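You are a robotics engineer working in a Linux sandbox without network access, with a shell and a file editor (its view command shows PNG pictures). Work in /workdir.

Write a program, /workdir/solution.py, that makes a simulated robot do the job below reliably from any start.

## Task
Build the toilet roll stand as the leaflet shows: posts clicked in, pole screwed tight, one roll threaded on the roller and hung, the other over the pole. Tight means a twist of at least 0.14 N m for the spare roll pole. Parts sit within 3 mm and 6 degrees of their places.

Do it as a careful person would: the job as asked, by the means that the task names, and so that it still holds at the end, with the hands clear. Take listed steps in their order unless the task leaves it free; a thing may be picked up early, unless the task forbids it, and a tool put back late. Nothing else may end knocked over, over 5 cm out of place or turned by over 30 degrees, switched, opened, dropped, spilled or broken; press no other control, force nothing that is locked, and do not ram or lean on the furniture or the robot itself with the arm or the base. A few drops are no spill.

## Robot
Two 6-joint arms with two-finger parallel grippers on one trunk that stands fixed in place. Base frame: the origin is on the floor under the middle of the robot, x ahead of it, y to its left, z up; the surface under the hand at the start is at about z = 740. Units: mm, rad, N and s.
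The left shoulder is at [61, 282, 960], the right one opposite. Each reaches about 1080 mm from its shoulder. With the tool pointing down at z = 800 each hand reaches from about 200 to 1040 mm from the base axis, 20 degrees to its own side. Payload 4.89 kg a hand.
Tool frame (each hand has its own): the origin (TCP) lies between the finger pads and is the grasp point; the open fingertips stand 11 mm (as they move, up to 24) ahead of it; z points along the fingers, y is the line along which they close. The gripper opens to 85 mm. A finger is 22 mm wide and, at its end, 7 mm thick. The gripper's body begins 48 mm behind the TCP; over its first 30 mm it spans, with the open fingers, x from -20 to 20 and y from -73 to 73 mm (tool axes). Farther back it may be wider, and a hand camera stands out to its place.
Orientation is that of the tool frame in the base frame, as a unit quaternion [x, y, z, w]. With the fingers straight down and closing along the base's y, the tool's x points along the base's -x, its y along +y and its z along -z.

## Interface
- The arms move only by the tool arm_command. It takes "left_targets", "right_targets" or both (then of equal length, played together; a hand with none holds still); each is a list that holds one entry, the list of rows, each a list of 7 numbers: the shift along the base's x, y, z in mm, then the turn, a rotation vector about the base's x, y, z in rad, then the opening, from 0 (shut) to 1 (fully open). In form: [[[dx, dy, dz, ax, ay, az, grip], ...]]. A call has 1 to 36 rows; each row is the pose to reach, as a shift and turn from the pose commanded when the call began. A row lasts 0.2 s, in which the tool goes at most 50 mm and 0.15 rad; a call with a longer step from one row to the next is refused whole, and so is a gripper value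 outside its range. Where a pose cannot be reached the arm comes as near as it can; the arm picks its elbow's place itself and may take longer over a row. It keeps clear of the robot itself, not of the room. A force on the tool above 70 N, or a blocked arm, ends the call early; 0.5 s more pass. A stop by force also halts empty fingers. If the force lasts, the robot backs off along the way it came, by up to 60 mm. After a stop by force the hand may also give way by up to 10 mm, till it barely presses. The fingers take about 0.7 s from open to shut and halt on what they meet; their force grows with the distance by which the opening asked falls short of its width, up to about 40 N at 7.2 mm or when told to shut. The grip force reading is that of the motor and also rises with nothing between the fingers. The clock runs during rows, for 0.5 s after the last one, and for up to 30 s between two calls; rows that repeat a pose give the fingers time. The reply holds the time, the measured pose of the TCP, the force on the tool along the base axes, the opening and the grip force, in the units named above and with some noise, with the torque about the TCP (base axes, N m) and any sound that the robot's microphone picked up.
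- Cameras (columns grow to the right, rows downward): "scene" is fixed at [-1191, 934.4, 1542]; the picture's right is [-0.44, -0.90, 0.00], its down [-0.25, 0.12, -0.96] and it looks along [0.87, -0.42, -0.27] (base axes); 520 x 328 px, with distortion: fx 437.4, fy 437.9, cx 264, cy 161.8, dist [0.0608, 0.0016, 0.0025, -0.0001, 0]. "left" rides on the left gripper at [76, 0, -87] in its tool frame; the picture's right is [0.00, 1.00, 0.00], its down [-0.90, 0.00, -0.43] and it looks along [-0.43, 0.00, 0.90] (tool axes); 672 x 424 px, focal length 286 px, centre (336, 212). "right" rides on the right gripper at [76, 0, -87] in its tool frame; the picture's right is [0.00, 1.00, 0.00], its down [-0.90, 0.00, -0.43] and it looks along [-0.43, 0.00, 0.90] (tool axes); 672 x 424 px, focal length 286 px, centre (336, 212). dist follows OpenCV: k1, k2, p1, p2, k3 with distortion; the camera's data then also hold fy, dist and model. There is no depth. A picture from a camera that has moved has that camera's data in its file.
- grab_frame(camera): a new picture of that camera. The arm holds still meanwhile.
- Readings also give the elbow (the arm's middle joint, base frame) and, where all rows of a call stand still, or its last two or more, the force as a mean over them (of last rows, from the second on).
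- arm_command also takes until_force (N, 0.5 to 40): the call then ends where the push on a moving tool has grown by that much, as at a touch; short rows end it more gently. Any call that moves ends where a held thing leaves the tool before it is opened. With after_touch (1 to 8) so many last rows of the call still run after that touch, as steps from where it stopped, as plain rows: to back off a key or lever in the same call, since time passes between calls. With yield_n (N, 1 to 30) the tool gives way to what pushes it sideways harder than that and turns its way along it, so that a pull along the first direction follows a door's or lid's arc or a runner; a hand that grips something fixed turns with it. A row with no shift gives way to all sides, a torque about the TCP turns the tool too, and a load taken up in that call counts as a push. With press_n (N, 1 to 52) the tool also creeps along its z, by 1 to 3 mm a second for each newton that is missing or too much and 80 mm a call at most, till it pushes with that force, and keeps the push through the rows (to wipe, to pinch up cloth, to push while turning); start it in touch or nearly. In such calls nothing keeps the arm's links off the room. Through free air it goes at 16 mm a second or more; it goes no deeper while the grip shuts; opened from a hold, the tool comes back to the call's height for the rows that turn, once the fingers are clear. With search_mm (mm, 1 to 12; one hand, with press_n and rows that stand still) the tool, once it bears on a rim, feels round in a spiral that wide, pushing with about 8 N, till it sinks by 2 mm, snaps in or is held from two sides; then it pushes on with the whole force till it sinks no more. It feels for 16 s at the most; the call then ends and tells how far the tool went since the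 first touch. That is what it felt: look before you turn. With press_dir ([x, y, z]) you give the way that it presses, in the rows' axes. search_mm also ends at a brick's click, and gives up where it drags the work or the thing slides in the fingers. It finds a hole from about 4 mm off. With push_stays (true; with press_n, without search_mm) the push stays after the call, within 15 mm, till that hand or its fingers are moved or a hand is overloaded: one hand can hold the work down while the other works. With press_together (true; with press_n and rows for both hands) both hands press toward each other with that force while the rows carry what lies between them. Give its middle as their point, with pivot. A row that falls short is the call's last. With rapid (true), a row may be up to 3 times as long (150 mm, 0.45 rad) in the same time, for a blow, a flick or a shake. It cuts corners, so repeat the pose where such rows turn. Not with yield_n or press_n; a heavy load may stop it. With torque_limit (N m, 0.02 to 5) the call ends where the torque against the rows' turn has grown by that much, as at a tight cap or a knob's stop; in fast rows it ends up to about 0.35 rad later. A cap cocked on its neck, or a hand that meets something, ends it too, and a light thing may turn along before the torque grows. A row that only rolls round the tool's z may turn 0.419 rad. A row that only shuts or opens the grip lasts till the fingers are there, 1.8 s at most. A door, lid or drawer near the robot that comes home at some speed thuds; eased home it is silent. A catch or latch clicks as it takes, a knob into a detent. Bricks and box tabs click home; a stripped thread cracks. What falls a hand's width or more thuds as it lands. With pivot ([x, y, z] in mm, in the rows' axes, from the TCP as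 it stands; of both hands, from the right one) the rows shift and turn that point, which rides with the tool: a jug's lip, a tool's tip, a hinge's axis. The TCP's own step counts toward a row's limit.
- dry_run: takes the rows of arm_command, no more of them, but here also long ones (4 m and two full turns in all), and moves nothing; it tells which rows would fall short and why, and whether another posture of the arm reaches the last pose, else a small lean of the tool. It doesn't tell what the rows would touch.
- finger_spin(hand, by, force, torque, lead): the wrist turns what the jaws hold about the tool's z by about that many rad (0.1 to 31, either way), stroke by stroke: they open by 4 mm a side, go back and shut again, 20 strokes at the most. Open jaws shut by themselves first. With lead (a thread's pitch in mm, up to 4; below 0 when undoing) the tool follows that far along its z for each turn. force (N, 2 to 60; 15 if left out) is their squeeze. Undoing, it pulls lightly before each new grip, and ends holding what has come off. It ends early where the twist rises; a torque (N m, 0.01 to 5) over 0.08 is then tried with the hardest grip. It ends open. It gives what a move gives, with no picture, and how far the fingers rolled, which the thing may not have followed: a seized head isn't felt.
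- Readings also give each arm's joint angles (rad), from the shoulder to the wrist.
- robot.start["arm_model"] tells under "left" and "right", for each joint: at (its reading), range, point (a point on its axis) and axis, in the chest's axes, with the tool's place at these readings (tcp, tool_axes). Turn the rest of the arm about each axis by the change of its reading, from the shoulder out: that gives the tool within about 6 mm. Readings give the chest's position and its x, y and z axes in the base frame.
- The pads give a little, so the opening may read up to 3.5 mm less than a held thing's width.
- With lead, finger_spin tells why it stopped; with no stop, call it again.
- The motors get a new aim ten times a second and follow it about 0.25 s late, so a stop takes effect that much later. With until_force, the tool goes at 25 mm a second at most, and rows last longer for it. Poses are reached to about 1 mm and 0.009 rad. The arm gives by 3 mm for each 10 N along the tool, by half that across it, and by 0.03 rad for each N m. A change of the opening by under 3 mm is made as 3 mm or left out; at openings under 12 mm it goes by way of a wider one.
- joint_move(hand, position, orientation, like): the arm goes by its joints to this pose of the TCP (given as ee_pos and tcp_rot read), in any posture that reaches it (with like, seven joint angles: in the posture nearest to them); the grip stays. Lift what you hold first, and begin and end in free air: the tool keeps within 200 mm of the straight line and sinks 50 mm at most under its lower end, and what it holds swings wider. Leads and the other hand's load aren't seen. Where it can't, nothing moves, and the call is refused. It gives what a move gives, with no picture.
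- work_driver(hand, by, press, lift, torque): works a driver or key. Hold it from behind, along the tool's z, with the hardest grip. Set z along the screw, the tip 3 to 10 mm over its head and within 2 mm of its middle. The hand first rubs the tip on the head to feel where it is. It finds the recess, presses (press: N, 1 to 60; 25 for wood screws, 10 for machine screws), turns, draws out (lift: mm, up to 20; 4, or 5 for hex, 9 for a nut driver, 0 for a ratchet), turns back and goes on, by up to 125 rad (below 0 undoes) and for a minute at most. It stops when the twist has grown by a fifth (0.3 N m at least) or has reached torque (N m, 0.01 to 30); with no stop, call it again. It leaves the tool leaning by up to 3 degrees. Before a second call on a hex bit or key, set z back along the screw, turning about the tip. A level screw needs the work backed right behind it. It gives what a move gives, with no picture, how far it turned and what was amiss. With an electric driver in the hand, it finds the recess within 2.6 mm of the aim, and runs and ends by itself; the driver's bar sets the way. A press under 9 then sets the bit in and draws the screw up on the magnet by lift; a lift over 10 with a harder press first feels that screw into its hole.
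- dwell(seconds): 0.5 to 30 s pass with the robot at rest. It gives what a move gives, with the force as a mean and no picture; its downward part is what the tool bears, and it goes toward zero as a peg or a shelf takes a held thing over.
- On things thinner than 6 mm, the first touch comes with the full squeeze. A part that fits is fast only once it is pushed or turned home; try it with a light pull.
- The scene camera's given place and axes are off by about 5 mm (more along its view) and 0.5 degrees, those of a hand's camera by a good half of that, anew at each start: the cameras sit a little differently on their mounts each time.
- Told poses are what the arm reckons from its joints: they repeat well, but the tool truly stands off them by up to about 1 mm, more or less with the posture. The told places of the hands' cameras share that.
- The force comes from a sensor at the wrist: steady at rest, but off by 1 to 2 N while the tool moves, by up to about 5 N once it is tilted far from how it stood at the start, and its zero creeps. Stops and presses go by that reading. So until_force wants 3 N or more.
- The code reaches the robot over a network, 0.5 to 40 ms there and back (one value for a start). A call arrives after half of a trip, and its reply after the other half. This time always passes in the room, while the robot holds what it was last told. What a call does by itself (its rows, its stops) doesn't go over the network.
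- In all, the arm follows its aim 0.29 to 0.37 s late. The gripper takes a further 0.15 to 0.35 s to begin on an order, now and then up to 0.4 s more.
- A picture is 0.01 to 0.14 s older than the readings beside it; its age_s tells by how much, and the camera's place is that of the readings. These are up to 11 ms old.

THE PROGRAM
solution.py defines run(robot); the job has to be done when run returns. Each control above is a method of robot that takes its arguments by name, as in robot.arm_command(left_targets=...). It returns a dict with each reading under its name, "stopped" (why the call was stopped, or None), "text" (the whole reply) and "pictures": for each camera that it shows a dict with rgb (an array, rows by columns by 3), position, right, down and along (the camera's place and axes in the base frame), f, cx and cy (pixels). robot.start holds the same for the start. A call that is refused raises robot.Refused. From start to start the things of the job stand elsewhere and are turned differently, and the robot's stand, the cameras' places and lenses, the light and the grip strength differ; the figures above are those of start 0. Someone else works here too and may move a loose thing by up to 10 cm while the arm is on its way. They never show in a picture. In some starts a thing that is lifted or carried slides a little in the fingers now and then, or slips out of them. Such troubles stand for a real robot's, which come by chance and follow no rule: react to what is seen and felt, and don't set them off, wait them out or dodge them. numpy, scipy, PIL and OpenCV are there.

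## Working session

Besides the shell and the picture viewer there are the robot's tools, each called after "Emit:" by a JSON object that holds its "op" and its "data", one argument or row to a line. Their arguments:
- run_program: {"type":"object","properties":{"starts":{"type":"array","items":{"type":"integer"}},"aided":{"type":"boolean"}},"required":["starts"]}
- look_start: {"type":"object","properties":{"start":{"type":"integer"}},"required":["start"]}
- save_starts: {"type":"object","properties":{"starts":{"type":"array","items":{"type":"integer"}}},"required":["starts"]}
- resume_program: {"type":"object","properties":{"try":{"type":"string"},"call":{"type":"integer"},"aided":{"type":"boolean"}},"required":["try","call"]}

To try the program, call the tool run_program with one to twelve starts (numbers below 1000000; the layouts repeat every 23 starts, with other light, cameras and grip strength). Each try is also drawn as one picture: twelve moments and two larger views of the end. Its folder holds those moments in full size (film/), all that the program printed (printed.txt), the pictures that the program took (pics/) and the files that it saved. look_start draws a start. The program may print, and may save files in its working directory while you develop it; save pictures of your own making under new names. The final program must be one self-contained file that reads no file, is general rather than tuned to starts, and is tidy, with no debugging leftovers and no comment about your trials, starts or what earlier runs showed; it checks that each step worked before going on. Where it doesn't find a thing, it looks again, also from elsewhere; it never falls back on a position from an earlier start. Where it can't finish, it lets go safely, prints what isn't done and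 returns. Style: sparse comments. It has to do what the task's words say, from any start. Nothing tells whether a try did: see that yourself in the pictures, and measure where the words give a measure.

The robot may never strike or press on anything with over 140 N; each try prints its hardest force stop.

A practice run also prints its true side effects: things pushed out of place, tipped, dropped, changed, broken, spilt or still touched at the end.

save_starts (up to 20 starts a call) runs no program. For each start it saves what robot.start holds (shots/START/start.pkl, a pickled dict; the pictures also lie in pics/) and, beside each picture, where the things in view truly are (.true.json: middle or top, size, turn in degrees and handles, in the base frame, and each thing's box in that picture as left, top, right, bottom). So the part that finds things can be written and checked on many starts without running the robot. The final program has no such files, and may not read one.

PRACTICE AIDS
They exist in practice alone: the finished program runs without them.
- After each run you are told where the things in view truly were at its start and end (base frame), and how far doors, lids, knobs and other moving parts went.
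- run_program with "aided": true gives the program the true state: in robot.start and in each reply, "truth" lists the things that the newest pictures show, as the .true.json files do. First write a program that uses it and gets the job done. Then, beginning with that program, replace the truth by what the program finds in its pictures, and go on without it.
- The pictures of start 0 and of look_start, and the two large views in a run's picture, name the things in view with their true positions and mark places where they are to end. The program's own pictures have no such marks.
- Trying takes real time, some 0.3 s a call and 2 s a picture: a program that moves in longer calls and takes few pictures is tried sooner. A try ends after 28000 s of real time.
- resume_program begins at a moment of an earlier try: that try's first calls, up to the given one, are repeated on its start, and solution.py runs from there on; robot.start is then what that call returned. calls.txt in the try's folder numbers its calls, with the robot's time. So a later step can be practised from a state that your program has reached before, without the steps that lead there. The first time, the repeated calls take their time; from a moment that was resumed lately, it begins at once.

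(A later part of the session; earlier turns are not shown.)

```bash
cd /workdir && cat src/b_arms.py && cat src/c_vision.py
```

```text
# ---------------------------------------------------------------- driving the arms

class Arms:
    def __init__(self, robot):
        self.robot, self.reading = robot, robot.start
        self.asked = {hand: 85.0 for hand in SIDE}
        self.heard = ''

    def tool(self, hand):
        return pose(self.reading[hand + '_ee_pos'], Rotation.from_quat(self.reading[hand + '_tcp_rot']).as_matrix())

    def width(self, hand):
        return float(np.clip(self.reading[hand + '_grip_width'], 0, 85))

    def force(self, hand):
        return np.array(self.reading[hand + '_contact_force'], float)

    def call(self, name, **arguments):
        try:
            self.reading = getattr(self.robot, name)(**arguments)
        except self.robot.Refused as refusal:
            raise Setback(f'a move was refused ({refusal})')
        self.heard += ' '.join(row for row in self.reading['text'].split('\n') if row.startswith('heard'))
        return self.reading['stopped']

    def play(self, hand, poses, **options):
        """Goes through the poses; returns why it stopped early, if it did."""
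        while len(poses):
            now = self.tool(hand)
            turns = rotvec(poses[:35, :3, :3] @ now[:3, :3].T)
            count = int(np.argmax(np.r_[np.linalg.norm(turns, axis=1) > 2.3, True]))
            rows = np.c_[poses[:count, :3, 3] - now[:3, 3], turns[:count], np.full(count, self.asked[hand] / 85)]
            poses = poses[count:]
            stopped = self.call('arm_command', **{hand + '_targets': [rows.tolist()]}, **options)
            if stopped:
                return stopped
        return None

    def move(self, hand, goal, step=30.0, winding=0, **options):
        return self.play(hand, line(self.tool(hand), goal, step, 0.11, winding), **options)

    def shift(self, hand, way, step=30.0, **options):
        return self.move(hand, shifted(self.tool(hand), way), step, **options)

    def stay(self, hand, rows=1, **options):
        return self.play(hand, np.tile(self.tool(hand), (rows, 1, 1)), **options)

    def fingers(self, hand, opening):
        opening = min(opening, 85.0)
        if opening != self.asked[hand]:
            self.asked[hand] = opening
            self.stay(hand)
        return self.width(hand)


# ---------------------------------------------------------------- pictures

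class Camera:
    """What is learnt of a hand camera: how it truly sits against its told place, and how the wood looks in it."""

    def __init__(self):
        self.mount, self.wood = pose(), None

    def learn_wood(self, views):
        tints = np.vstack([sample(view.tints, view.project(spots))[view.shows(spots)]
                           for view in views for spots in [grid((680, 1100), (-560, 420), TABLE, 12).reshape(-1, 3)]])
        warmth = tints[:, 0] + tints[:, 1]
        self.wood = np.median(tints[warmth > 0.8 * np.percentile(warmth, 80)], axis=0)


class View:
    def __init__(self, picture, tool, width, source):
        self.told = pose(picture['position'], np.c_[picture['right'], picture['down'], picture['along']])
        self.source, self.f, self.centre = source, picture['f'], np.array([picture['cx'], picture['cy']])
        self.colour = cv2.GaussianBlur(np.float32(picture['rgb']), (0, 0), 0.7)
        self.free = np.ones(self.colour.shape[:2], np.float32)
        self.free[[0, -1]] = self.free[:, [0, -1]] = 0
        pad, tip = width / 2, fingertip(width)
        finger = [(12, pad - 1, tip + 1), (12, pad + 9, tip + 1), (12, pad + 16, tip - 9), (12, pad + 16, tip - 40),
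                  (12, pad - 1, tip - 40)]
        links = [(15, pad - 1, tip - 38), (18, pad + 18, tip - 40), (18, pad + 30, tip - 48), (18, 58 + pad / 4, -60),
                 (20, 64, -80), (20, 8 + pad / 4, -62)]
        palm = [(22, 0, -52), (22, 40, -52), (22, 40, -80), (22, 0, -80)]
        for piece, side in itertools.product((finger, links, palm), (1, -1)):
            corners = to_world(tool, np.vstack([np.array(piece) * [x, side, 1] for x in (1, -1)]))
            cv2.fillConvexPoly(self.free, cv2.convexHull(np.int32(self.project(corners))), 0)
        self.free = cv2.erode(self.free, np.ones((5, 5)))

    def grain(self):
        """The direction of the picture's edges, as the cosine and sine of the doubled angle times their strength."""
        dx, dy = (contrast(cv2.Sobel(self.colour, -1, *order, scale=1 / 8), self.colour) for order in ((1, 0), (0, 1)))
        xx, xy, yy = (cv2.GaussianBlur((a * b).sum(-1), (0, 0), 0.8) for a, b in ((dx, dx), (dx, dy), (dy, dy)))
        return np.dstack([xx - yy, 2 * xy]) * (self.free / (xx + yy + FAINT ** 2))[..., None]

    def tints(self):
        r, g, b = cv2.split(np.log(self.colour + 6))
        return np.dstack([r - g, g - b, g])

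    def evidence(self, material):
        """How much each pixel looks like the material, from about 0 to 1."""
        red, green, light = self.source.wood
        warmth = (self.tints[..., 0] * red + self.tints[..., 1] * green) / (red ** 2 + green ** 2)
        yellow = (self.tints[..., 1] * red - self.tints[..., 0] * green) / np.hypot(red, green)
        grey, brighter = np.clip((0.9 - warmth) / 0.35, 0, 1), self.tints[..., 2] - light
        return np.float32({'brass': lambda: np.clip(yellow / 0.08, -0.6, 1.3),
                           'pine': lambda: np.clip(yellow / 0.1, -0.3, 0.5) + np.clip(brighter, -0.2, 0.4) - grey,
                           'paper': lambda: grey * np.clip(brighter / 0.4, 0, 1),
                           'stone': lambda: grey * np.clip((0.7 - brighter) / 0.4, 0, 1),
                           'grey': lambda: grey}[material]())

    @property
    def camera(self):
        return self.told @ self.source.mount

    def project(self, points):
        local = to_local(self.camera, points)
        return self.centre + self.f * local[..., :2] / np.maximum(local[..., 2:], 1.0)

    def shows(self, points):
        return sample(self.free, self.project(points)) > 0.99


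FAINT = 0.07


def contrast(change, colour):
    """A change of colour against its brightness; a change of tint counts more than one of shade."""
    level = colour + 12
    shade = (change * level).sum(-1, keepdims=True) / (level ** 2).sum(-1, keepdims=True)
    return np.concatenate([shade, 3 * (change - shade * level) / level.mean(-1, keepdims=True)], axis=-1)


def grid(xs, ys, z, step):
    x, y = np.meshgrid(np.arange(xs[0], xs[1] + 0.1, step), np.arange(ys[0], ys[1] + 0.1, step), indexing='ij')
    return np.dstack([x, y, np.full(x.shape, z)])


def sample(image, pixels):
    flat = np.float32(pixels).reshape(len(pixels), -1, 2)
    return cv2.remap(image, flat, None, cv2.INTER_LINEAR).reshape(pixels.shape[:-1] + image.shape[2:])


def hidden(points, eye, things):
    """Which points the things hide from the eye."""
    rays, blocked = unit(eye - points), np.zeros(len(points), bool)
    for thing in things:
        ahead = ((thing.at - points) * rays).sum(1)
        aside = np.linalg.norm(thing.at - points - ahead[:, None] * rays, axis=1)
        live = np.flatnonzero((aside < thing.size) & (ahead > -thing.size) & ~blocked)
        travelled = np.maximum(ahead[live] - thing.size, 0.7)
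        while len(live):
            distance = thing.distance(points[live] + travelled[:, None] * rays[live])
            blocked[live[distance < -0.15]] = True
            travelled += np.maximum(distance, np.minimum(0.5 + travelled / 3, 5))
            going = (distance >= -0.15) & (travelled < ahead[live] + thing.size)
            live, travelled = live[going], travelled[going]
    return blocked


class Outline:
    """The edges of a thing that a view should show, and the edges that the picture has across them."""

    def __init__(self, thing, view, others, step=4.0):
        eye = view.camera[:3, 3]
        step *= np.linalg.norm(eye - thing.at) / view.f * (1 + thing.size / 150)
        edges = [edge for solid in thing.solids for edge in solid.edges(to_local(thing.T, eye), step)]
        edges = np.vstack(edges)
        points = to_world(thing.T, edges[:, :3])
        along = view.project(points + 0.1 * edges[:, 3:] @ thing.T[:3, :3].T) - view.project(points)
        keep = view.shows(points) & (np.linalg.norm(along, axis=1) > 0.03 * view.f / np.linalg.norm(eye - thing.at))
        self.count = len(points)
        keep[keep] = ~hidden(points[keep], eye, [thing, *others])
        self.thing, self.view, self.local = thing, view, edges[keep, :3]
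        self.points, self.along = points[keep], unit(along[keep])
        self.across, self.pixels = self.along @ [[0, 1], [-1, 0]], view.project(self.points)

    def shift(self, points):
        """How far the edges move across themselves in the picture if their points go there."""
        return ((self.view.project(points) - self.pixels) * self.across).sum(-1)

    def peaks(self, reach):
        """Offsets across each edge, and the strength of the picture's edge at each offset (0 off its crest)."""
        steps = np.arange(-reach - 1, reach + 1.1, 0.5)
        pixels = self.pixels[:, None] + steps[:, None] * self.across[:, None]
        colours = np.mean([sample(self.view.colour, pixels + d * self.along[:, None]) for d in (-1.5, 0, 1.5)], axis=0)
        level = (colours[:, 2:] + colours[:, :-2]) / 2
        slope = np.linalg.norm(contrast(colours[:, 2:] - colours[:, :-2], level), axis=-1)
        steep = slope * (level.mean(-1) + 12)
        before, middle, after = steep[:, :-2], steep[:, 1:-1], steep[:, 2:]
        crest = (middle > before) & (middle >= after) & (sample(self.view.free, pixels[:, 2:-2]) > 0.99)
        offsets = steps[2:-2] + crest * 0.25 * (after - before) / np.maximum(2 * middle - before - after, 1e-6)
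        return offsets, crest * (slope ** 2 / (slope ** 2 + FAINT ** 2))[:, 1:-1]

    def agreement(self, twists, about, blur):
        """For each small move of the thing, how well its edges then lie along those of the picture."""
        basis = self.view.project(swept(self.points, 0.01 * np.eye(6), about)) - self.pixels
        pixels = self.pixels + (twists @ basis.reshape(6, -1) / 0.01).reshape(len(twists), -1, 2)
        grain = sample(cv2.GaussianBlur(self.view.grain, (0, 0), blur), pixels)
        x, y = self.across.T
        return grain.reshape(len(twists), -1) @ np.c_[x * x - y * y, 2 * x * y].ravel()


def moved(T, twist, about):
    return shifted(turned(T, twist[3:], about), twist[:3])


def swept(points, twists, about):
    return points + twists[:, None, :3] + np.cross(twists[:, None, 3:], points - about)


def nearest_edges(outline, width):
    """For each edge point: the likely offset of the picture's edge, and how much to trust it."""
    offsets, strength = outline.peaks(np.ceil(2.5 * width))
    weights = strength * np.exp(-0.5 * (offsets / width) ** 2)
    best = weights.argmax(1)[:, None]
    return np.take_along_axis(offsets, best, 1)[:, 0], weights.max(1)


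def outlines_of(thing, views, others):
    return [outline for outline in (Outline(thing, view, others) for view in views) if len(outline.points) > 8]


def fit(thing, views, others, freedoms, about=None):
    """Moves the thing, by up to each of the twists in `freedoms`, onto its edges; returns the share that is found."""
    about = thing.middle if about is None else about
    chance, start = np.random.default_rng(0), thing.T
    amounts = np.zeros(len(freedoms))
    for spread, blur in ((1, 2.0), (0.35, 1.2), (0.15, 0.7)):
        outlines = outlines_of(thing, views, others)
        if not outlines:
            return 0.0
        trials = chance.uniform(-spread, spread, (min(10 ** len(freedoms), 3000), len(freedoms)))
        scores = sum(outline.agreement(trials @ freedoms, about, blur) for outline in outlines)
        amounts += trials[np.argmax(scores * (1 - 0.03 * ((trials + amounts) ** 2).sum(1)))]
        thing.T = moved(start, amounts @ freedoms, about)
    for width in (1.6, 1.2, 1.0, 1.0):
        outlines = outlines_of(thing, views, others)
        if not outlines:
            return 0.0
        rates = np.hstack([o.shift(swept(o.points, 0.01 * freedoms, about)) / 0.01 for o in outlines])
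        offsets, trust = np.hstack([nearest_edges(outline, width) for outline in outlines])
        amounts += np.linalg.solve((rates * trust) @ rates.T + 30 * np.eye(len(freedoms)),
                                   (rates * trust) @ offsets - 30 * amounts)
        thing.T = moved(start, amounts @ freedoms, about)
    return trust.sum() / (len(trust) + 10)


def calibrate(things, views):
    """Refines the cameras' mounts together with the places of things that rest on the table."""
    cameras = list(dict.fromkeys(view.source for view in views))
    slides = np.eye(6)[[0, 1, 5]] * [[5], [5], [0.05]]
    misfits = np.eye(6) * [2.5, 2.5, 2.5, 0.008, 0.008, 0.008]
    size = 6 * len(cameras) + 3 * len(things)
    total = np.zeros(size)
    for width in (8, 6, 4, 3, 2, 1.5, 1.2, 1, 1):
        normal, pull = np.eye(size), -total
        for (n, thing), view in itertools.product(enumerate(things), views):
            outline = Outline(thing, view, [other for other in things if other is not thing])
            if len(outline.points):
                m = 6 * cameras.index(view.source)
                rates = np.zeros((size, len(outline.points)))
                seen = swept(to_local(view.camera, outline.points), -0.01 * misfits, 0)
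                rates[m:m + 6] = outline.shift(to_world(view.camera, seen)) / 0.01
                rates[6 * len(cameras) + 3 * n:][:3] = outline.shift(swept(outline.points, 0.01 * slides, thing.at)) / 0.01
                offsets, trust = nearest_edges(outline, width)
                normal += (rates * trust) @ rates.T / (3 * width) ** 2
                pull = pull + (rates * trust) @ offsets / (3 * width) ** 2
        change = np.linalg.solve(normal, pull)
        total += change
        for camera, amounts in zip(cameras, change[:6 * len(cameras)].reshape(-1, 6)):
            camera.mount = camera.mount @ moved(pose(), amounts @ misfits, 0)
        for thing, amounts in zip(things, change[6 * len(cameras):].reshape(-1, 3)):
            thing.T = moved(thing.T, amounts @ slides, thing.at)


# ---------------------------------------------------------------- finding things

MATERIAL = {'base': 'stone', 'roll': 'paper', 'leaflet': 'grey', 'roller': 'grey', 'rack': 'pine', 'rest': 'pine',
            'pole': 'brass', 'post': 'brass', 'rosette': 'brass'}


def chart(views, masks, material, cells):
    """The evidence for a material at points in the room, as a mean over the views, and how well they show them."""
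    total, count = np.zeros((2,) + cells.shape[:-1], np.float32)
    for view, mask in zip(views, masks):
        pixels = view.project(cells)
        weight = sample(mask, pixels) * (300 / np.linalg.norm(cells - view.camera[:3, 3], axis=-1)) ** 4
        total += weight * sample(view.evidence(material), pixels)
        count += weight
    seen = np.minimum(count / 0.05, 1)
    return np.dstack([seen * total / (count + 1e-6), seen])


def uncovered(view, things):
    mask = view.free.copy()
    for thing in things:
        points = thing.surface
        points = points[to_local(view.camera, points)[:, 2] > 30]
        if len(points) > 3:
            cv2.fillConvexPoly(mask, cv2.convexHull(np.int32(view.project(points))), 0)
    return mask


def find_table(views):
    """The x and y spans of the wooden top."""
    cells = grid((350, 1500), (-1050, 850), TABLE, 5)
    wood = np.max([sample((view.evidence('grey') < 0.3) * view.free, view.project(cells)) for view in views], axis=0)
    labels, _ = ndimage.label(ndimage.binary_opening(wood > 0.5, iterations=3))
    top = labels == np.argmax(np.bincount(labels[labels > 0]))
    xs, ys = cells[top.sum(1) > 40, 0, 0], cells[0, top.sum(0) > 30, 1]
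    return (xs[0], xs[-1]), (ys[0], ys[-1])


def stands_out(evidence, thing, yaw, step):
    """For each cell: by how much the evidence within the thing's plan, put there, exceeds that around it."""
    offsets = grid(*[step * np.ceil(thing.size / step + 8) * np.array([-1, 1])] * 2, 0, step)
    plan = np.zeros(offsets.shape[:2], np.uint8)
    for solid in thing.solids:
        corners = (to_world(thing.T, solid.skin(6.0)) - offsets[0, 0])[:, 1::-1] / step
        cv2.fillConvexPoly(plan, cv2.convexHull(np.int32(np.round(corners))), 1)
    away = ndimage.distance_transform_edt(1 - plan) * step
    around, left = (away > 3) & (away < 14), offsets @ heading(yaw + np.pi / 2) > 0
    zones = [plan, around & left, around & ~left]
    if thing.kind == 'roll' and not thing.lying:
        radius = np.linalg.norm(offsets, axis=-1)
        zones = [(radius > CORE + 4) & (plan > 0), radius < CORE - 3]
    sums = [cv2.filter2D(evidence, -1, np.float32(zone / zone.sum()), borderType=cv2.BORDER_CONSTANT) for zone in zones]
    inside, *beside = [zone[..., 0] / (zone[..., 1] + 0.02) for zone in sums]
    if thing.kind == 'leaflet':
        beside = [np.mean(beside, axis=0)]
    return (inside - np.max(beside, axis=0)) * np.clip(np.min([zone[..., 1] for zone in sums], axis=0) / 0.7, 0, 1)


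def candidates(kind, toppled, level, views, masks, area, count):
    """The likeliest poses of a kind within the area, each with its strength."""
    def posed(xy, yaw):
        return Thing(kind, resting(kind, xy, yaw, toppled, level))

    model = posed((0, 0), 0)
    step, low, high = 4.0 if model.size > 170 else 2.0, *np.percentile(model.surface[:, 2], (0, 100))
    heights = [{'base': high, 'rack': high, 'leaflet': low}.get(kind, low + 0.55 * (high - low))]
    if not model.lying:
        heights = {'roll': [high], 'pole': np.linspace(low + 40, high - 14, 6)}.get(kind, heights)
    yaws = DEG * {'base': np.arange(0, 180, 4), 'rack': np.arange(0, 180, 10), 'rest': np.arange(0, 180, 15),
                  'leaflet': np.arange(-24, 25, 3)}.get(kind, np.arange(0, 180 if model.lying else 1, 10))
    cells = grid(*area, 0, step)
    evidence = np.mean([chart(views, masks, MATERIAL[kind], cells + z * Z) for z in heights], axis=0)
    scores = np.array([stands_out(evidence, posed((0, 0), yaw), yaw, step) for yaw in yaws])
    best, found = scores.max(0), []
    while len(found) < count and best.max() > 0.15:
        i, k = np.unravel_index(best.argmax(), best.shape)
        flips = (0, np.pi) if kind in ('base', 'post') or (kind == 'pole' and toppled) else (0,)
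        found.append([(best[i, k], posed(cells[i, k, :2], yaws[scores[:, i, k].argmax()] + flip)) for flip in flips])
        best[np.linalg.norm(cells - cells[i, k], axis=-1) < 25] = 0
    return [pair for pairs in found for pair in pairs]


def sliding(thing, distance, angle):
    """The freedoms of a thing that stays on its support."""
    freedoms = np.eye(6)[[0, 1, 5]] * [[distance], [distance], [min(angle, 1.5 * distance / thing.size)]]
    return freedoms[:2] if thing.kind in ('rosette', 'pole', 'roll') and not thing.lying else freedoms


def best_views(thing, views, count):
    def worth(view):
        return view.shows(thing.surface).mean() ** 2 / np.linalg.norm(view.camera[:3, 3] - thing.middle)

    return [view for view in sorted(views, key=worth, reverse=True)[:count] if worth(view) > 0]


def detect(kind, views, known, area, stances, count):
    """Things of a kind, not among the known ones, that the views show in the area; the clearest first."""
    blind = ('roll', 'leaflet', 'base') if MATERIAL[kind] == 'grey' else ('roll', 'leaflet')
    masks = [uncovered(view, [thing for thing in known if thing.kind in blind + (kind,)]) for view in views]
    found = []
    for toppled, level in stances:
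        for strength, thing in candidates(kind, toppled, level, views, masks, area, count + 2):
            support = fit(thing, best_views(thing, views, 3), known, sliding(thing, 9.0, 0.16))
            thing.debug = (round(float(strength), 2), round(float(support), 2))
            found.append((support + 0.3 * min(strength, 0.8), thing))
    return [thing for _, thing in sorted(found, key=lambda pair: -pair[0])]
```

```bash
cd /workdir && cat src/d_job.py
```

```text
# ---------------------------------------------------------------- the job

Hold = namedtuple('Hold', 'hand width parts')  # parts: each held thing with its pose in the tool frame


def parked(hand):
    return pose([400, 520 * SIDE[hand], 1080], frame(-Z, -X))


class Handler:
    """Moves hands and parts among the things on the table."""

    def __init__(self, robot):
        self.arms = Arms(robot)
        self.things = []
        self.hold = None
        self.table = None

    def all(self, kind):
        return [thing for thing in self.things if thing.kind == kind]

    def loose(self, kind):
        return [thing for thing in self.all(kind) if not thing.fitted]

    def others(self, *parts):
        parts += tuple(self.hold.parts) if self.hold else ()
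        return [thing for thing in self.things if thing not in parts]

    def load(self, hand):
        if self.hold and self.hold.hand == hand:
            return np.vstack([to_world(T, part.skin) for part, T in self.hold.parts.items()])
        return None

    def track(self):
        """Follows the held parts and notices when they are gone."""
        if self.hold:
            hand, width, parts = self.hold
            for part, T in parts.items():
                part.T = self.arms.tool(hand) @ T
            if self.arms.width(hand) < width - 5:
                self.hold = None
                raise Setback(f'the {next(iter(parts)).kind} slipped out of the fingers')

    def move(self, hand, goal, step=30.0, **options):
        stopped = self.arms.move(hand, goal, step, **options)
        self.track()
        if stopped and not options.get('until_force'):
            raise Setback(f'the {hand} arm was stopped: {stopped}')
        return stopped

    def shift(self, hand, way, step=30.0, **options):
        return self.move(hand, shifted(self.arms.tool(hand), way), step, **options)

    def go(self, hand, goal, opening=None):
        """Travels to the goal on a free path, with the other arm out of the way."""
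        other = 'left' if hand == 'right' else 'right'
        if gap(goal, parked(hand))[0] > 1 and gap(self.arms.tool(other), parked(other))[0] > 30:
            self.go(other, parked(other))
        load = self.load(hand)
        width = max(self.arms.width(hand), opening or 0)
        legs = route(hand, self.arms.tool(hand), goal, width, self.others(), load)
        if legs is None:
            raise Setback(f'no free path for the {hand} arm')
        for stop, winding in legs:
            self.move(hand, stop, 42.0 if load is None else 24.0, winding=winding)
        if opening is not None:
            self.arms.fingers(hand, opening)
        if gap(self.arms.tool(hand), goal)[0] > 2.5:
            self.move(hand, goal)

    def viewpoint(self, point, distance, hands=SIDE, seen=(), slant=0.0, spin=None):
        """A hand and a tool pose to see the point from, about `slant` off the vertical and with the wrist at `spin`."""
        turns = np.array([leaning(0 * Z, Z, way, tilt * DEG, 85, ahead)[:3, :3]
                          for tilt in (0, 15, 30, 45) for way in around(16) for ahead in (False, True)])
        rays = turns @ unit(np.array([-0.25, 0, 0.97]))
        poses = np.array([pose(point - distance * ray - R @ CAMERA_AT, R) for R, ray in zip(turns, rays)])
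        ranked = []
        for hand in hands:
            now = self.arms.tool(hand)
            slack, spins, _ = posture(hand, poses)
            costs = strain(slack) / 4 + abs(np.arccos(-rays[:, 2]) - slant)
            costs += abs(spins) / 8 if spin is None else abs(spins - spin)
            costs += np.linalg.norm(poses[:, :3, 3] - now[:3, 3], axis=1) / 2000
            ranked += [(cost, hand, i) for i, cost in enumerate(costs) if np.isfinite(cost)]
        for margin in (25, 2):
            for _, hand, i in sorted(ranked):
                sight = point - np.linspace(20, distance, 16)[:, None] * rays[i]
                if (distance_to(sight, [thing for thing in self.others(*seen) if thing.kind != 'base']).min() > margin
                        and clearance(hand, poses[i:i + 1], 85, self.others(), self.load(hand))[0] > 20):
                    return hand, poses[i]
        raise Setback('no place to look from')

    def pick(self, part, plan):
        """Takes the part and lifts it; False if a last look shows that the plan no longer fits."""
        hand, grip, planned = plan.hand, plan.grip, part.T
        self.go(hand, backed(grip_pose(part.T, grip), STAND_OFF), grip.opening)
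        self.confirm(part, hand)
        tool = grip_pose(part.T, grip)
        distance, angle = gap(planned, part.T)
        if distance > 8 or angle > 0.15 or clearance(hand, tool[None], grip.opening, self.others(part), floor=0)[0] < 1:
            return False
        self.move(hand, backed(tool, 45))
        self.move(hand, tool, 4.0, until_force=5)
        if gap(self.arms.tool(hand), tool)[0] < 2.5:
            width = self.arms.fingers(hand, 0)
            if abs(width - grip.width) < 4:
                self.hold = Hold(hand, width, {part: np.linalg.inv(grip.G)})
                self.shift(hand, LIFT * Z, 8.0)
                return True
        self.let_go(hand, grip.opening)
        raise Setback(f'the fingers missed the {part.kind}')

    def let_go(self, hand, opening=None):
        self.track()
        opening = opening or self.hold.width + 14
        self.hold = None
        self.arms.fingers(hand, opening)
        self.move(hand, backed(self.arms.tool(hand), RETREAT), 12.0)

    def tool_for(self, part, T):
        return T @ np.linalg.inv(self.hold.parts[part])

    def lower(self, part, goal, free=10.0, force=4.0, beyond=4.0):
        """Lowers the held part to the goal or till it touches; returns how far above the goal it is."""
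        hand, tool = self.hold.hand, self.tool_for(part, goal)
        self.move(hand, shifted(tool, free * Z), 8.0)
        self.move(hand, shifted(tool, -beyond * Z), 1.5, until_force=force)
        return part.at[2] - goal[2, 3]

    def put_down(self, part, goal):
        self.go(self.hold.hand, shifted(self.tool_for(part, goal), LIFT * Z))
        self.lower(part, goal, LIFT - 5, beyond=12.0)
        self.let_go(self.hold.hand)
        part.T = goal

    def free_places(self, part, lying):
        """Resting poses on the bare table, the handiest first."""
        (x0, x1), (y0, y1) = self.table
        reach = np.linalg.norm(part.skin[:, :2], axis=1).max() if not lying else part.size
        edge = reach + (60 if lying and part.kind == 'roll' else 20)
        grid = np.array([(x, y, TABLE + 8) for x in np.arange(x0 + edge, x1 - edge, 30)
                         for y in np.arange(y0 + edge, y1 - edge, 30)])
        room = distance_to(grid, self.others(part), 200) - reach
        radius = np.min([np.linalg.norm((grid - shoulder(hand))[:, :2], axis=1) for hand in SIDE], axis=0)
        costs = np.linalg.norm(grid - part.at, axis=1) / 4 + abs(radius - 730) / 2 - np.minimum(room, 70) * 2
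        taken = []
        for spot in grid[np.argsort(costs)][room[np.argsort(costs)] > 12]:
            if all(np.linalg.norm(spot - other) > 55 for other in taken):
                taken.append(spot)
                yaws = np.arange(12) * np.pi / 6 if lying else [0.0]
                yield [resting(part.kind, spot[:2], yaw, lying) for yaw in yaws]

    def moving_grips(self, part):
        if part.kind == 'rosette':
            return rosette_grips()
        if part.kind == 'roll':
            return roll_grips()
        return rod_grips(part) if abs(part.axis[2]) < 0.7 else pole_grips(part)

    def plan_staging(self, part, rate, lying=None):
        """A move of the part to a free place for which `rate` has a plan."""
        lying = abs(part.axis[2]) < 0.7 if lying is None else lying
        grips, others = self.moving_grips(part), self.others(part)
        for places in itertools.islice(self.free_places(part, lying), 20):
            plans = [(rate(Thing(part.kind, T)), T) for T in places]
            best = None
            for onward, T in sorted((pair for pair in plans if pair[0]), key=lambda pair: pair[0].cost)[:4]:
                plan = plan_move(part, grips, alike(part.kind, T), LIFT, others)
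                if plan and (not best or plan.cost + onward.cost < best.cost):
                    best = plan._replace(cost=plan.cost + onward.cost)
            if best:
                return best
        return None

    def stage(self, part, rate, lying=None):
        """Sets the part down where `rate` has a plan for it, or else clears a neighbour out of the way."""
        plan = self.plan_staging(part, rate, lying)
        if not plan:
            near = [thing for thing in self.others(part) if thing.kind in COUNTS and thing.kind != 'base'
                    and not thing.fitted and np.linalg.norm(thing.at - part.at) < 260]
            for neighbour in sorted(near, key=lambda thing: np.linalg.norm(thing.at - part.at)):
                plan = self.plan_staging(neighbour, lambda moved: np.linalg.norm(moved.at - part.at) > 280 and ANY)
                if plan:
                    part = neighbour
                    self.inspect(part)
                    break
            else:
                raise Setback(f'no way to take the {part.kind}')
        if self.pick(part, plan):
            self.put_down(part, plan.goal)

    def fetch(self, parts, planner):
        """Takes one of the parts in a grip for which the planner has a goal; returns the part and its plan."""
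        def rate(part, original):
            return planner(part, self.others(original))

        def ease(part):
            plan = rate(part, part)
            return plan.cost if plan else 100 + part.at[0]

        part = min(parts, key=ease)
        for _ in range(6):
            self.inspect(part)
            plan = rate(part, part)
            if not plan:
                self.stage(part, lambda moved: rate(moved, part))
            elif self.pick(part, plan):
                return part, plan
        raise Setback(f'could not take the {part.kind}')


ANY = Plan(None, None, None, 0.0)
COUNTS = {'base': 1, 'roll': 2, 'pole': 1, 'roller': 1, 'post': 2, 'rosette': 2}
CAMERA_AT = np.array([76.0, 0.0, -87.0])
SPARE_RELEASE = POLE_HEIGHT + 3 + 14 - ROLL_HALF
BALL_GRIP = 147.0
SHALLOW = ((0, 14), (22, 14))


def seat(base, kind, x=0.0):
    """Where a part belongs on the base."""
    middle = sum(SOCKETS) / 2
    return base @ {'rosette': pose([x, 0, 0]), 'post': pose([x, 0, POST_SEAT]), 'pole': pose([STUD, 0, 0]),
                   'roller': pose([middle, 0, ROLLER_SEAT], frame(X, Z)),
                   'hung': pose([middle, 0, ROLLER_SEAT + BARREL - CORE], frame(X, Z)),
                   'spare': pose([STUD, 0, ROLL_HALF])}[kind]


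def within_reach(base):
    """Whether the arms can do every step with the base at this pose."""
    standing = Thing('pole', pose())
    steps = [('rosette', rosette_grips()[::6], seat(base, 'rosette', x), 35) for x in SOCKETS]
    steps += [('post', post_grips(), seat(base, 'post', x), 35) for x in SOCKETS]
    steps += [('pole', pole_grips(standing)[:1], seat(base, 'pole'), 30),
              ('roller', roller_grips(), seat(base, 'roller'), 45),
              ('roll', roll_grips(SHALLOW)[::5], shifted(seat(base, 'pole'), SPARE_RELEASE * Z), 95)]
    for kind, grips, goal, rise in steps:
        places = (alike(kind, goal)[:, None] @ np.array([grip.G for grip in grips])).reshape(-1, 4, 4)
        places = places[(abs(places[:, 2, 1]) < 0.12) & (places[:, 2, 2] < -0.3)]
        if not any((np.minimum(posture(hand, places)[0], posture(hand, shifted(places, rise * Z))[0]) > 0.12).any()
                   for hand in SIDE):
            return False
    return True


class Job(Handler):
    @property
    def base(self):
        return self.all('base')[0]

    def hover(self, part, plan, rise, place):
        """Brings the held part over its place, looks at both, and returns the goal that the look gives."""
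        relative = np.linalg.inv(place()) @ plan.goal
        self.go(plan.hand, shifted(self.tool_for(part, plan.goal), rise * Z))
        self.check_hover(part)
        return place() @ relative

    def bring_base_near(self):
        base = self.base
        for _ in range(5):
            if within_reach(base.T):
                return
            ways = [sign * base.T[:3, k] for k in (0, 1) for sign in (1, -1)]
            pulls = [(distance + 8, way) for distance in range(5, 160, 5) for way in ways if way[0] < 0.3]
            distance, way = next(((d, w) for d, w in pulls if within_reach(shifted(base.T, (d - 8) * w))), (0, X))
            if not distance:
                break
            swept = [Thing('base', shifted(base.T, d * way)) for d in spaced(0, distance, 30)]

            def room(thing):
                return distance_to(to_world(thing.T, thing.skin), swept).min()

            blocking = [thing for thing in self.others(base) if thing.kind in COUNTS and room(thing) < 4]
            if blocking:
                self.inspect(blocking[0])
                self.stage(blocking[0], lambda moved: room(moved) > 30 and ANY)
            else:
                self.drag_base(way, distance)
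        raise Setback('the base is out of reach')

    def drag_base(self, way, distance):
        base, options = self.base, []
        for x, tilt, k, sense, ahead in itertools.product(SOCKETS, (0, 20, 35), (0, 1), (1, -1), (False, True)):
            toward, width = sense * base.T[:3, k], (20, 16)[k]
            corner = to_world(base.T, np.array([[x, 0, 3.0]]))[0] - lead(tilt * DEG, 12) * toward
            tool = leaning(corner, Z, toward, tilt * DEG, width, ahead)
            poses = np.array([tool, backed(tool, STAND_OFF), shifted(tool, distance * way)])
            for hand in SIDE:
                cost = strain(posture(hand, poses)[0].min()) + tilt * DEG + 2 * abs(toward @ way) + (x < -50) * 3
                if np.isfinite(cost) and clearance(hand, poses, 40, self.others(base)).min() > 5:
                    options.append((cost, hand, width, np.linalg.inv(base.T) @ tool))
        if not options:
            raise Setback('no way to take hold of the base')
        _, hand, width, G = min(options, key=lambda option: option[0])
        self.go(hand, backed(base.T @ G, STAND_OFF), 40)
        self.confirm(base, hand)
        self.move(hand, backed(base.T @ G, 30))
        self.move(hand, base.T @ G, 4.0, until_force=5)
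        if abs(self.arms.fingers(hand, 0) - width) < 4:
            self.arms.shift(hand, distance * way, 5.0, until_force=35)
            base.T = shifted(base.T, (self.arms.tool(hand) - base.T @ G)[:3, 3] * [1, 1, 0])
        self.let_go(hand, 40)
        self.inspect(base)

    def fit_rosette(self, x):
        def place():
            return seat(self.base.T, 'rosette', x)

        part, plan = self.fetch(self.loose('rosette'), lambda part, others: plan_move(
            part, rosette_grips(), alike('rosette', place()), 35, others))
        for _ in range(3):
            goal = self.hover(part, plan, 35, place)
            if self.lower(part, goal, SOCKET_TOP + 5) < 3.5:
                self.let_go(plan.hand)
                part.T, part.fitted = goal, True
                return
            self.shift(plan.hand, 12 * Z, 6.0)
        raise Setback('the rosette does not go over its socket')

    def set_post(self, x):
        def place():
            return seat(self.base.T, 'post', x)

        part, plan = self.fetch(self.loose('post'), lambda part, others: plan_move(
            part, post_grips(), alike('post', place()), 35, others))
        self.arms.heard = ''
        for _ in range(3):
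            goal = self.hover(part, plan, 35, place)
            if self.lower(part, goal, 22, force=8) < 5:
                self.let_go(plan.hand, 38)
                part.T, part.fitted = goal, True
                return
            self.shift(plan.hand, 12 * Z, 6.0)
        raise Setback('the post does not enter its socket')

    def click_post(self, x):
        """Presses on both prongs with the fingertips till the snap is heard."""
        if 'snap' in self.arms.heard:
            return
        top, options = shifted(seat(self.base.T, 'post', x), 51 * Z), []
        for tilt, sense, ahead in itertools.product(np.array([0, 15, 30, 42]) * DEG, (1, -1), (False, True)):
            way = sense * top[:3, 0]
            tool = leaning(top[:3, 3] - (0 if tilt else 11) * way, Z, way, tilt, 13, ahead)
            poses = np.array([shifted(tool, d * Z) for d in (5, 25)])
            for hand in SIDE:
                cost = strain(posture(hand, poses)[0].min()) + 2 * tilt + 0.3 * ahead
                if np.isfinite(cost) and clearance(hand, poses, 13, self.things).min() > 3:
                    options.append((cost, hand, tool))
        if not options:
            raise Setback('no way to press on the post')
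        _, hand, tool = min(options, key=lambda option: option[0])
        self.go(hand, shifted(tool, 25 * Z), 13)
        self.move(hand, shifted(tool, -5 * Z), 2.0, until_force=5)
        self.note(f'touch {self.arms.tool(hand)[:3, 3] - tool[:3, 3]}')
        for force in (20, 30, 40, 52):
            self.arms.stay(hand, 8, press_n=force, press_dir=[0, 0, -1])
            self.note(f'press {force} {self.arms.tool(hand)[:3, 3] - tool[:3, 3]} {self.arms.force(hand)} {self.arms.heard}')
            if 'snap' in self.arms.heard:
                break
        self.shift(hand, 45 * Z, 8.0)
        self.move(hand, shifted(tool, 25 * Z))
        if 'snap' not in self.arms.heard:
            raise Setback('the post did not click')

    def set_pole(self):
        def place():
            return seat(self.base.T, 'pole')

        part, plan = self.fetch(self.loose('pole'), lambda part, others: plan_move(
            part, pole_grips(part), alike('pole', place()), 30, others))
        goal = self.hover(part, plan, 30, place)
        self.note(f'pole at {self.lower(part, goal, STUD_TOP + 5)}')
        hand = plan.hand
        if self.arms.tool(hand)[2, 2] > -0.99:
            self.arms.fingers(hand, self.hold.width + 6)
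            self.let_go(hand, 44)
        self.hold = None
        part.T, part.fitted = shifted(goal, 6 * Z), True

    def screw_pole(self):
        pole = self.all('pole')[0]
        hand = min(SIDE, key=lambda hand: np.linalg.norm(pole.at - self.arms.tool(hand)[:3, 3]))
        if self.arms.asked[hand]:
            hand = min(SIDE, key=lambda hand: np.linalg.norm(pole.at - shoulder(hand)))
            tool = pose(pole.at + BALL_GRIP * Z, frame(-Z, shoulder(hand) - pole.at))
            self.go(hand, backed(tool, 40), 60)
            self.move(hand, tool, 4.0, until_force=5)
        for _ in range(6):
            self.arms.call('finger_spin', hand=hand, by=12.5, force=30, torque=0.25, lead=1.25)
            self.note(self.arms.reading['text'][-100:].replace('\n', '|'))
            if 'rose to the torque' in self.arms.reading['text']:
                break
        self.arms.asked[hand] = 0
        self.let_go(hand, 50)
        pole.T = seat(self.base.T, 'pole')

    def threading(self, hand, grip, roll, others):
        """The tool poses before and after the roller has gone through the lying roll, and their cost; or None."""
        options = []
        for sense in (1, -1):
            end = pose(roll.at + 3 * Z, frame(sense * roll.axis, Z)) @ grip.G
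            inward = unit((roll.at - end[:3, 3]) * [1, 1, 0])
            end = shifted(end, -8 * inward)
            poses = np.array([shifted(end, -d * inward) for d in (0, 45, 90, 135)] + [shifted(end, 35 * Z)])
            load = to_world(np.linalg.inv(grip.G), SKINS['roller'])
            cost = strain(posture(hand, poses)[0].min())
            if np.isfinite(cost) and clearance(hand, poses, grip.width, others, load).min() > 8:
                options.append((cost, poses[3], end))
        return min(options, key=lambda option: option[0], default=None)

    def hang_roll(self):
        def place():
            return seat(self.base.T, 'roller')

        roller = self.all('roller')[0]
        goals = alike('roller', shifted(place(), 20 * Z))
        hangers = [(hand, grip) for hand in SIDE for grip in roller_grips()[:1]
                   if (posture(hand, shifted(goals[[0, 24]] @ grip.G, 25 * Z))[0] > 0.05).any()]

        def threadable(roll, original):
            ways = [self.threading(hand, grip, roll, self.others(original, roller)) for hand, grip in hangers]
            return min((ANY._replace(cost=way[0]) for way in ways if way), key=lambda plan: plan.cost, default=None)

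        roll = min(self.loose('roll'), key=lambda roll: (abs(roll.axis[2]) > 0.7, roll.at[0]))
        for _ in range(5):
            self.inspect(roll)
            if abs(roll.axis[2]) < 0.7 and threadable(roll, roll):
                break
            self.stage(roll, lambda moved: threadable(moved, roll), lying=True)
        else:
            raise Setback('could not lay a roll on its side')
        _, plan = self.fetch([roller], lambda part, others: plan_move(
            part, roller_grips(), goals, 25, others,
            extra=lambda hand, grip: self.threading(hand, grip, roll, self.others(roll, roller))))
        hand = plan.hand
        _, before, end = self.threading(hand, plan.grip, roll, self.others(roll))
        self.go(hand, before)
        self.confirm(roll, hand)
        _, before, end = self.threading(hand, plan.grip, roll, self.others(roll))
        self.move(hand, before)
        self.move(hand, end, 5.0, until_force=5)
        self.hold.parts[roll] = np.linalg.inv(shifted(self.arms.tool(hand), 6 * Z)) @ roll.T
        self.shift(hand, 35 * Z, 5.0)
        goal = self.hover(roller, plan, 25, place)
        self.note(f'roller at {self.lower(roller, goal, 6, force=3, beyond=0)}')
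        self.let_go(hand, 36)
        roller.T, roller.fitted, roll.fitted = place(), True, True
        roll.T = shifted(seat(self.base.T, 'hung'), self.base.T[:3, 0] * ((roll.at - goal[:3, 3]) @ self.base.T[:3, 0]))

    def fit_spare(self):
        def place():
            return shifted(seat(self.base.T, 'pole'), SPARE_RELEASE * Z)

        pole = self.all('pole')[0]
        roll, plan = self.fetch(self.loose('roll'), lambda part, others: plan_move(
            part, roll_grips(SHALLOW), alike('roll', place()), 95, [thing for thing in others if thing is not pole]))
        goal = self.hover(roll, plan, 95, place)
        self.move(plan.hand, self.tool_for(roll, goal), 4.0, until_force=4)
        self.let_go(plan.hand)
        roll.T, roll.fitted = seat(self.base.T, 'spare'), True

    def centre(self, kind):
        roll = min(self.all('roll'), key=lambda roll: np.linalg.norm(roll.at - seat(self.base.T, kind)[:3, 3]))
        for _ in range(4):
            self.inspect(roll)
            miss = (seat(self.base.T, kind)[:3, 3] - roll.at) * [1, 1, 0]
            if kind == 'hung':
                miss = roll.axis * (miss @ roll.axis)
            self.note(f'{kind} miss {miss}')
            if np.linalg.norm(miss) < 1.6:
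                return
            self.nudge(roll, miss)
        raise Setback(f'the {kind} roll is not in the middle')

    def nudge(self, roll, miss):
        """Pushes the roll by `miss` with the side of the shut fingers."""
        way, hung = unit(miss), abs(roll.axis[2]) < 0.7
        target, points = Thing('roll', shifted(roll.T, miss)), hand_balls(0)[0]
        options = []
        for tilt, sense, ahead in itertools.product((0, 12, 24, 34), (1, -1), (False, True)):
            height = BASE_TOP + (111 if hung else 62 - 1.2 * tilt if sense > 0 else 62 + tilt)
            tool = leaning([*(target.at - 100 * way)[:2], height], Z, sense * way, tilt * DEG, 0, ahead)
            fingers = to_world(tool, np.vstack([spaced(points[i], points[i] - 40 * Z, 1.0) for i in (0, 20)]))
            for _ in range(12):
                advance = target.distance(fingers).min()
                tool, fingers = shifted(tool, advance * way), fingers + advance * way
            start = shifted(tool, -(np.linalg.norm(miss) + 7) * way)
            poses = np.array([tool, start, backed(start, 45)])
            for hand in SIDE:
                cost = strain(posture(hand, poses)[0].min()) + tilt * DEG * (1 if sense > 0 else 3)
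                if (np.isfinite(cost) and clearance(hand, poses, 0, self.others(roll)).min() > 3
                        and clearance(hand, poses[1:], 0, [roll]).min() > 3):
                    options.append((cost, hand, poses))
        if not options:
            raise Setback('no way to push the roll')
        _, hand, (tool, start, above) = min(options, key=lambda option: option[0])
        self.go(hand, above, 0)
        self.move(hand, start, 4.0, until_force=5)
        self.move(hand, tool, 1.0, until_force=6)
        roll.T = target.T
        self.move(hand, start, 5.0)
        self.move(hand, above, 12.0)

    def recover(self):
        if self.hold:
            part = next(iter(self.hold.parts))
            raise RuntimeError('holding')

    def build(self):
        self.survey()
        far_first = sorted(SOCKETS, key=lambda x: -seat(self.base.T, 'post', x)[0, 3])
        steps = [(self.bring_base_near,)] + [(self.fit_rosette, x) for x in far_first]
        steps += [(step, x) for x in far_first for step in (self.set_post, self.click_post)]
        steps += [(self.set_pole,), (self.screw_pole,), (self.hang_roll,), (self.centre, 'hung'),
                  (self.fit_spare,), (self.centre, 'spare')]
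        for step, *arguments in steps:
            for attempt in range(4):
                try:
                    step(*arguments)
                    break
                except Setback as why:
                    self.note(f'SETBACK {why}')
                    if attempt == 3:
                        raise
                    self.recover()
        for hand in SIDE:
            self.go(hand, parked(hand))
```

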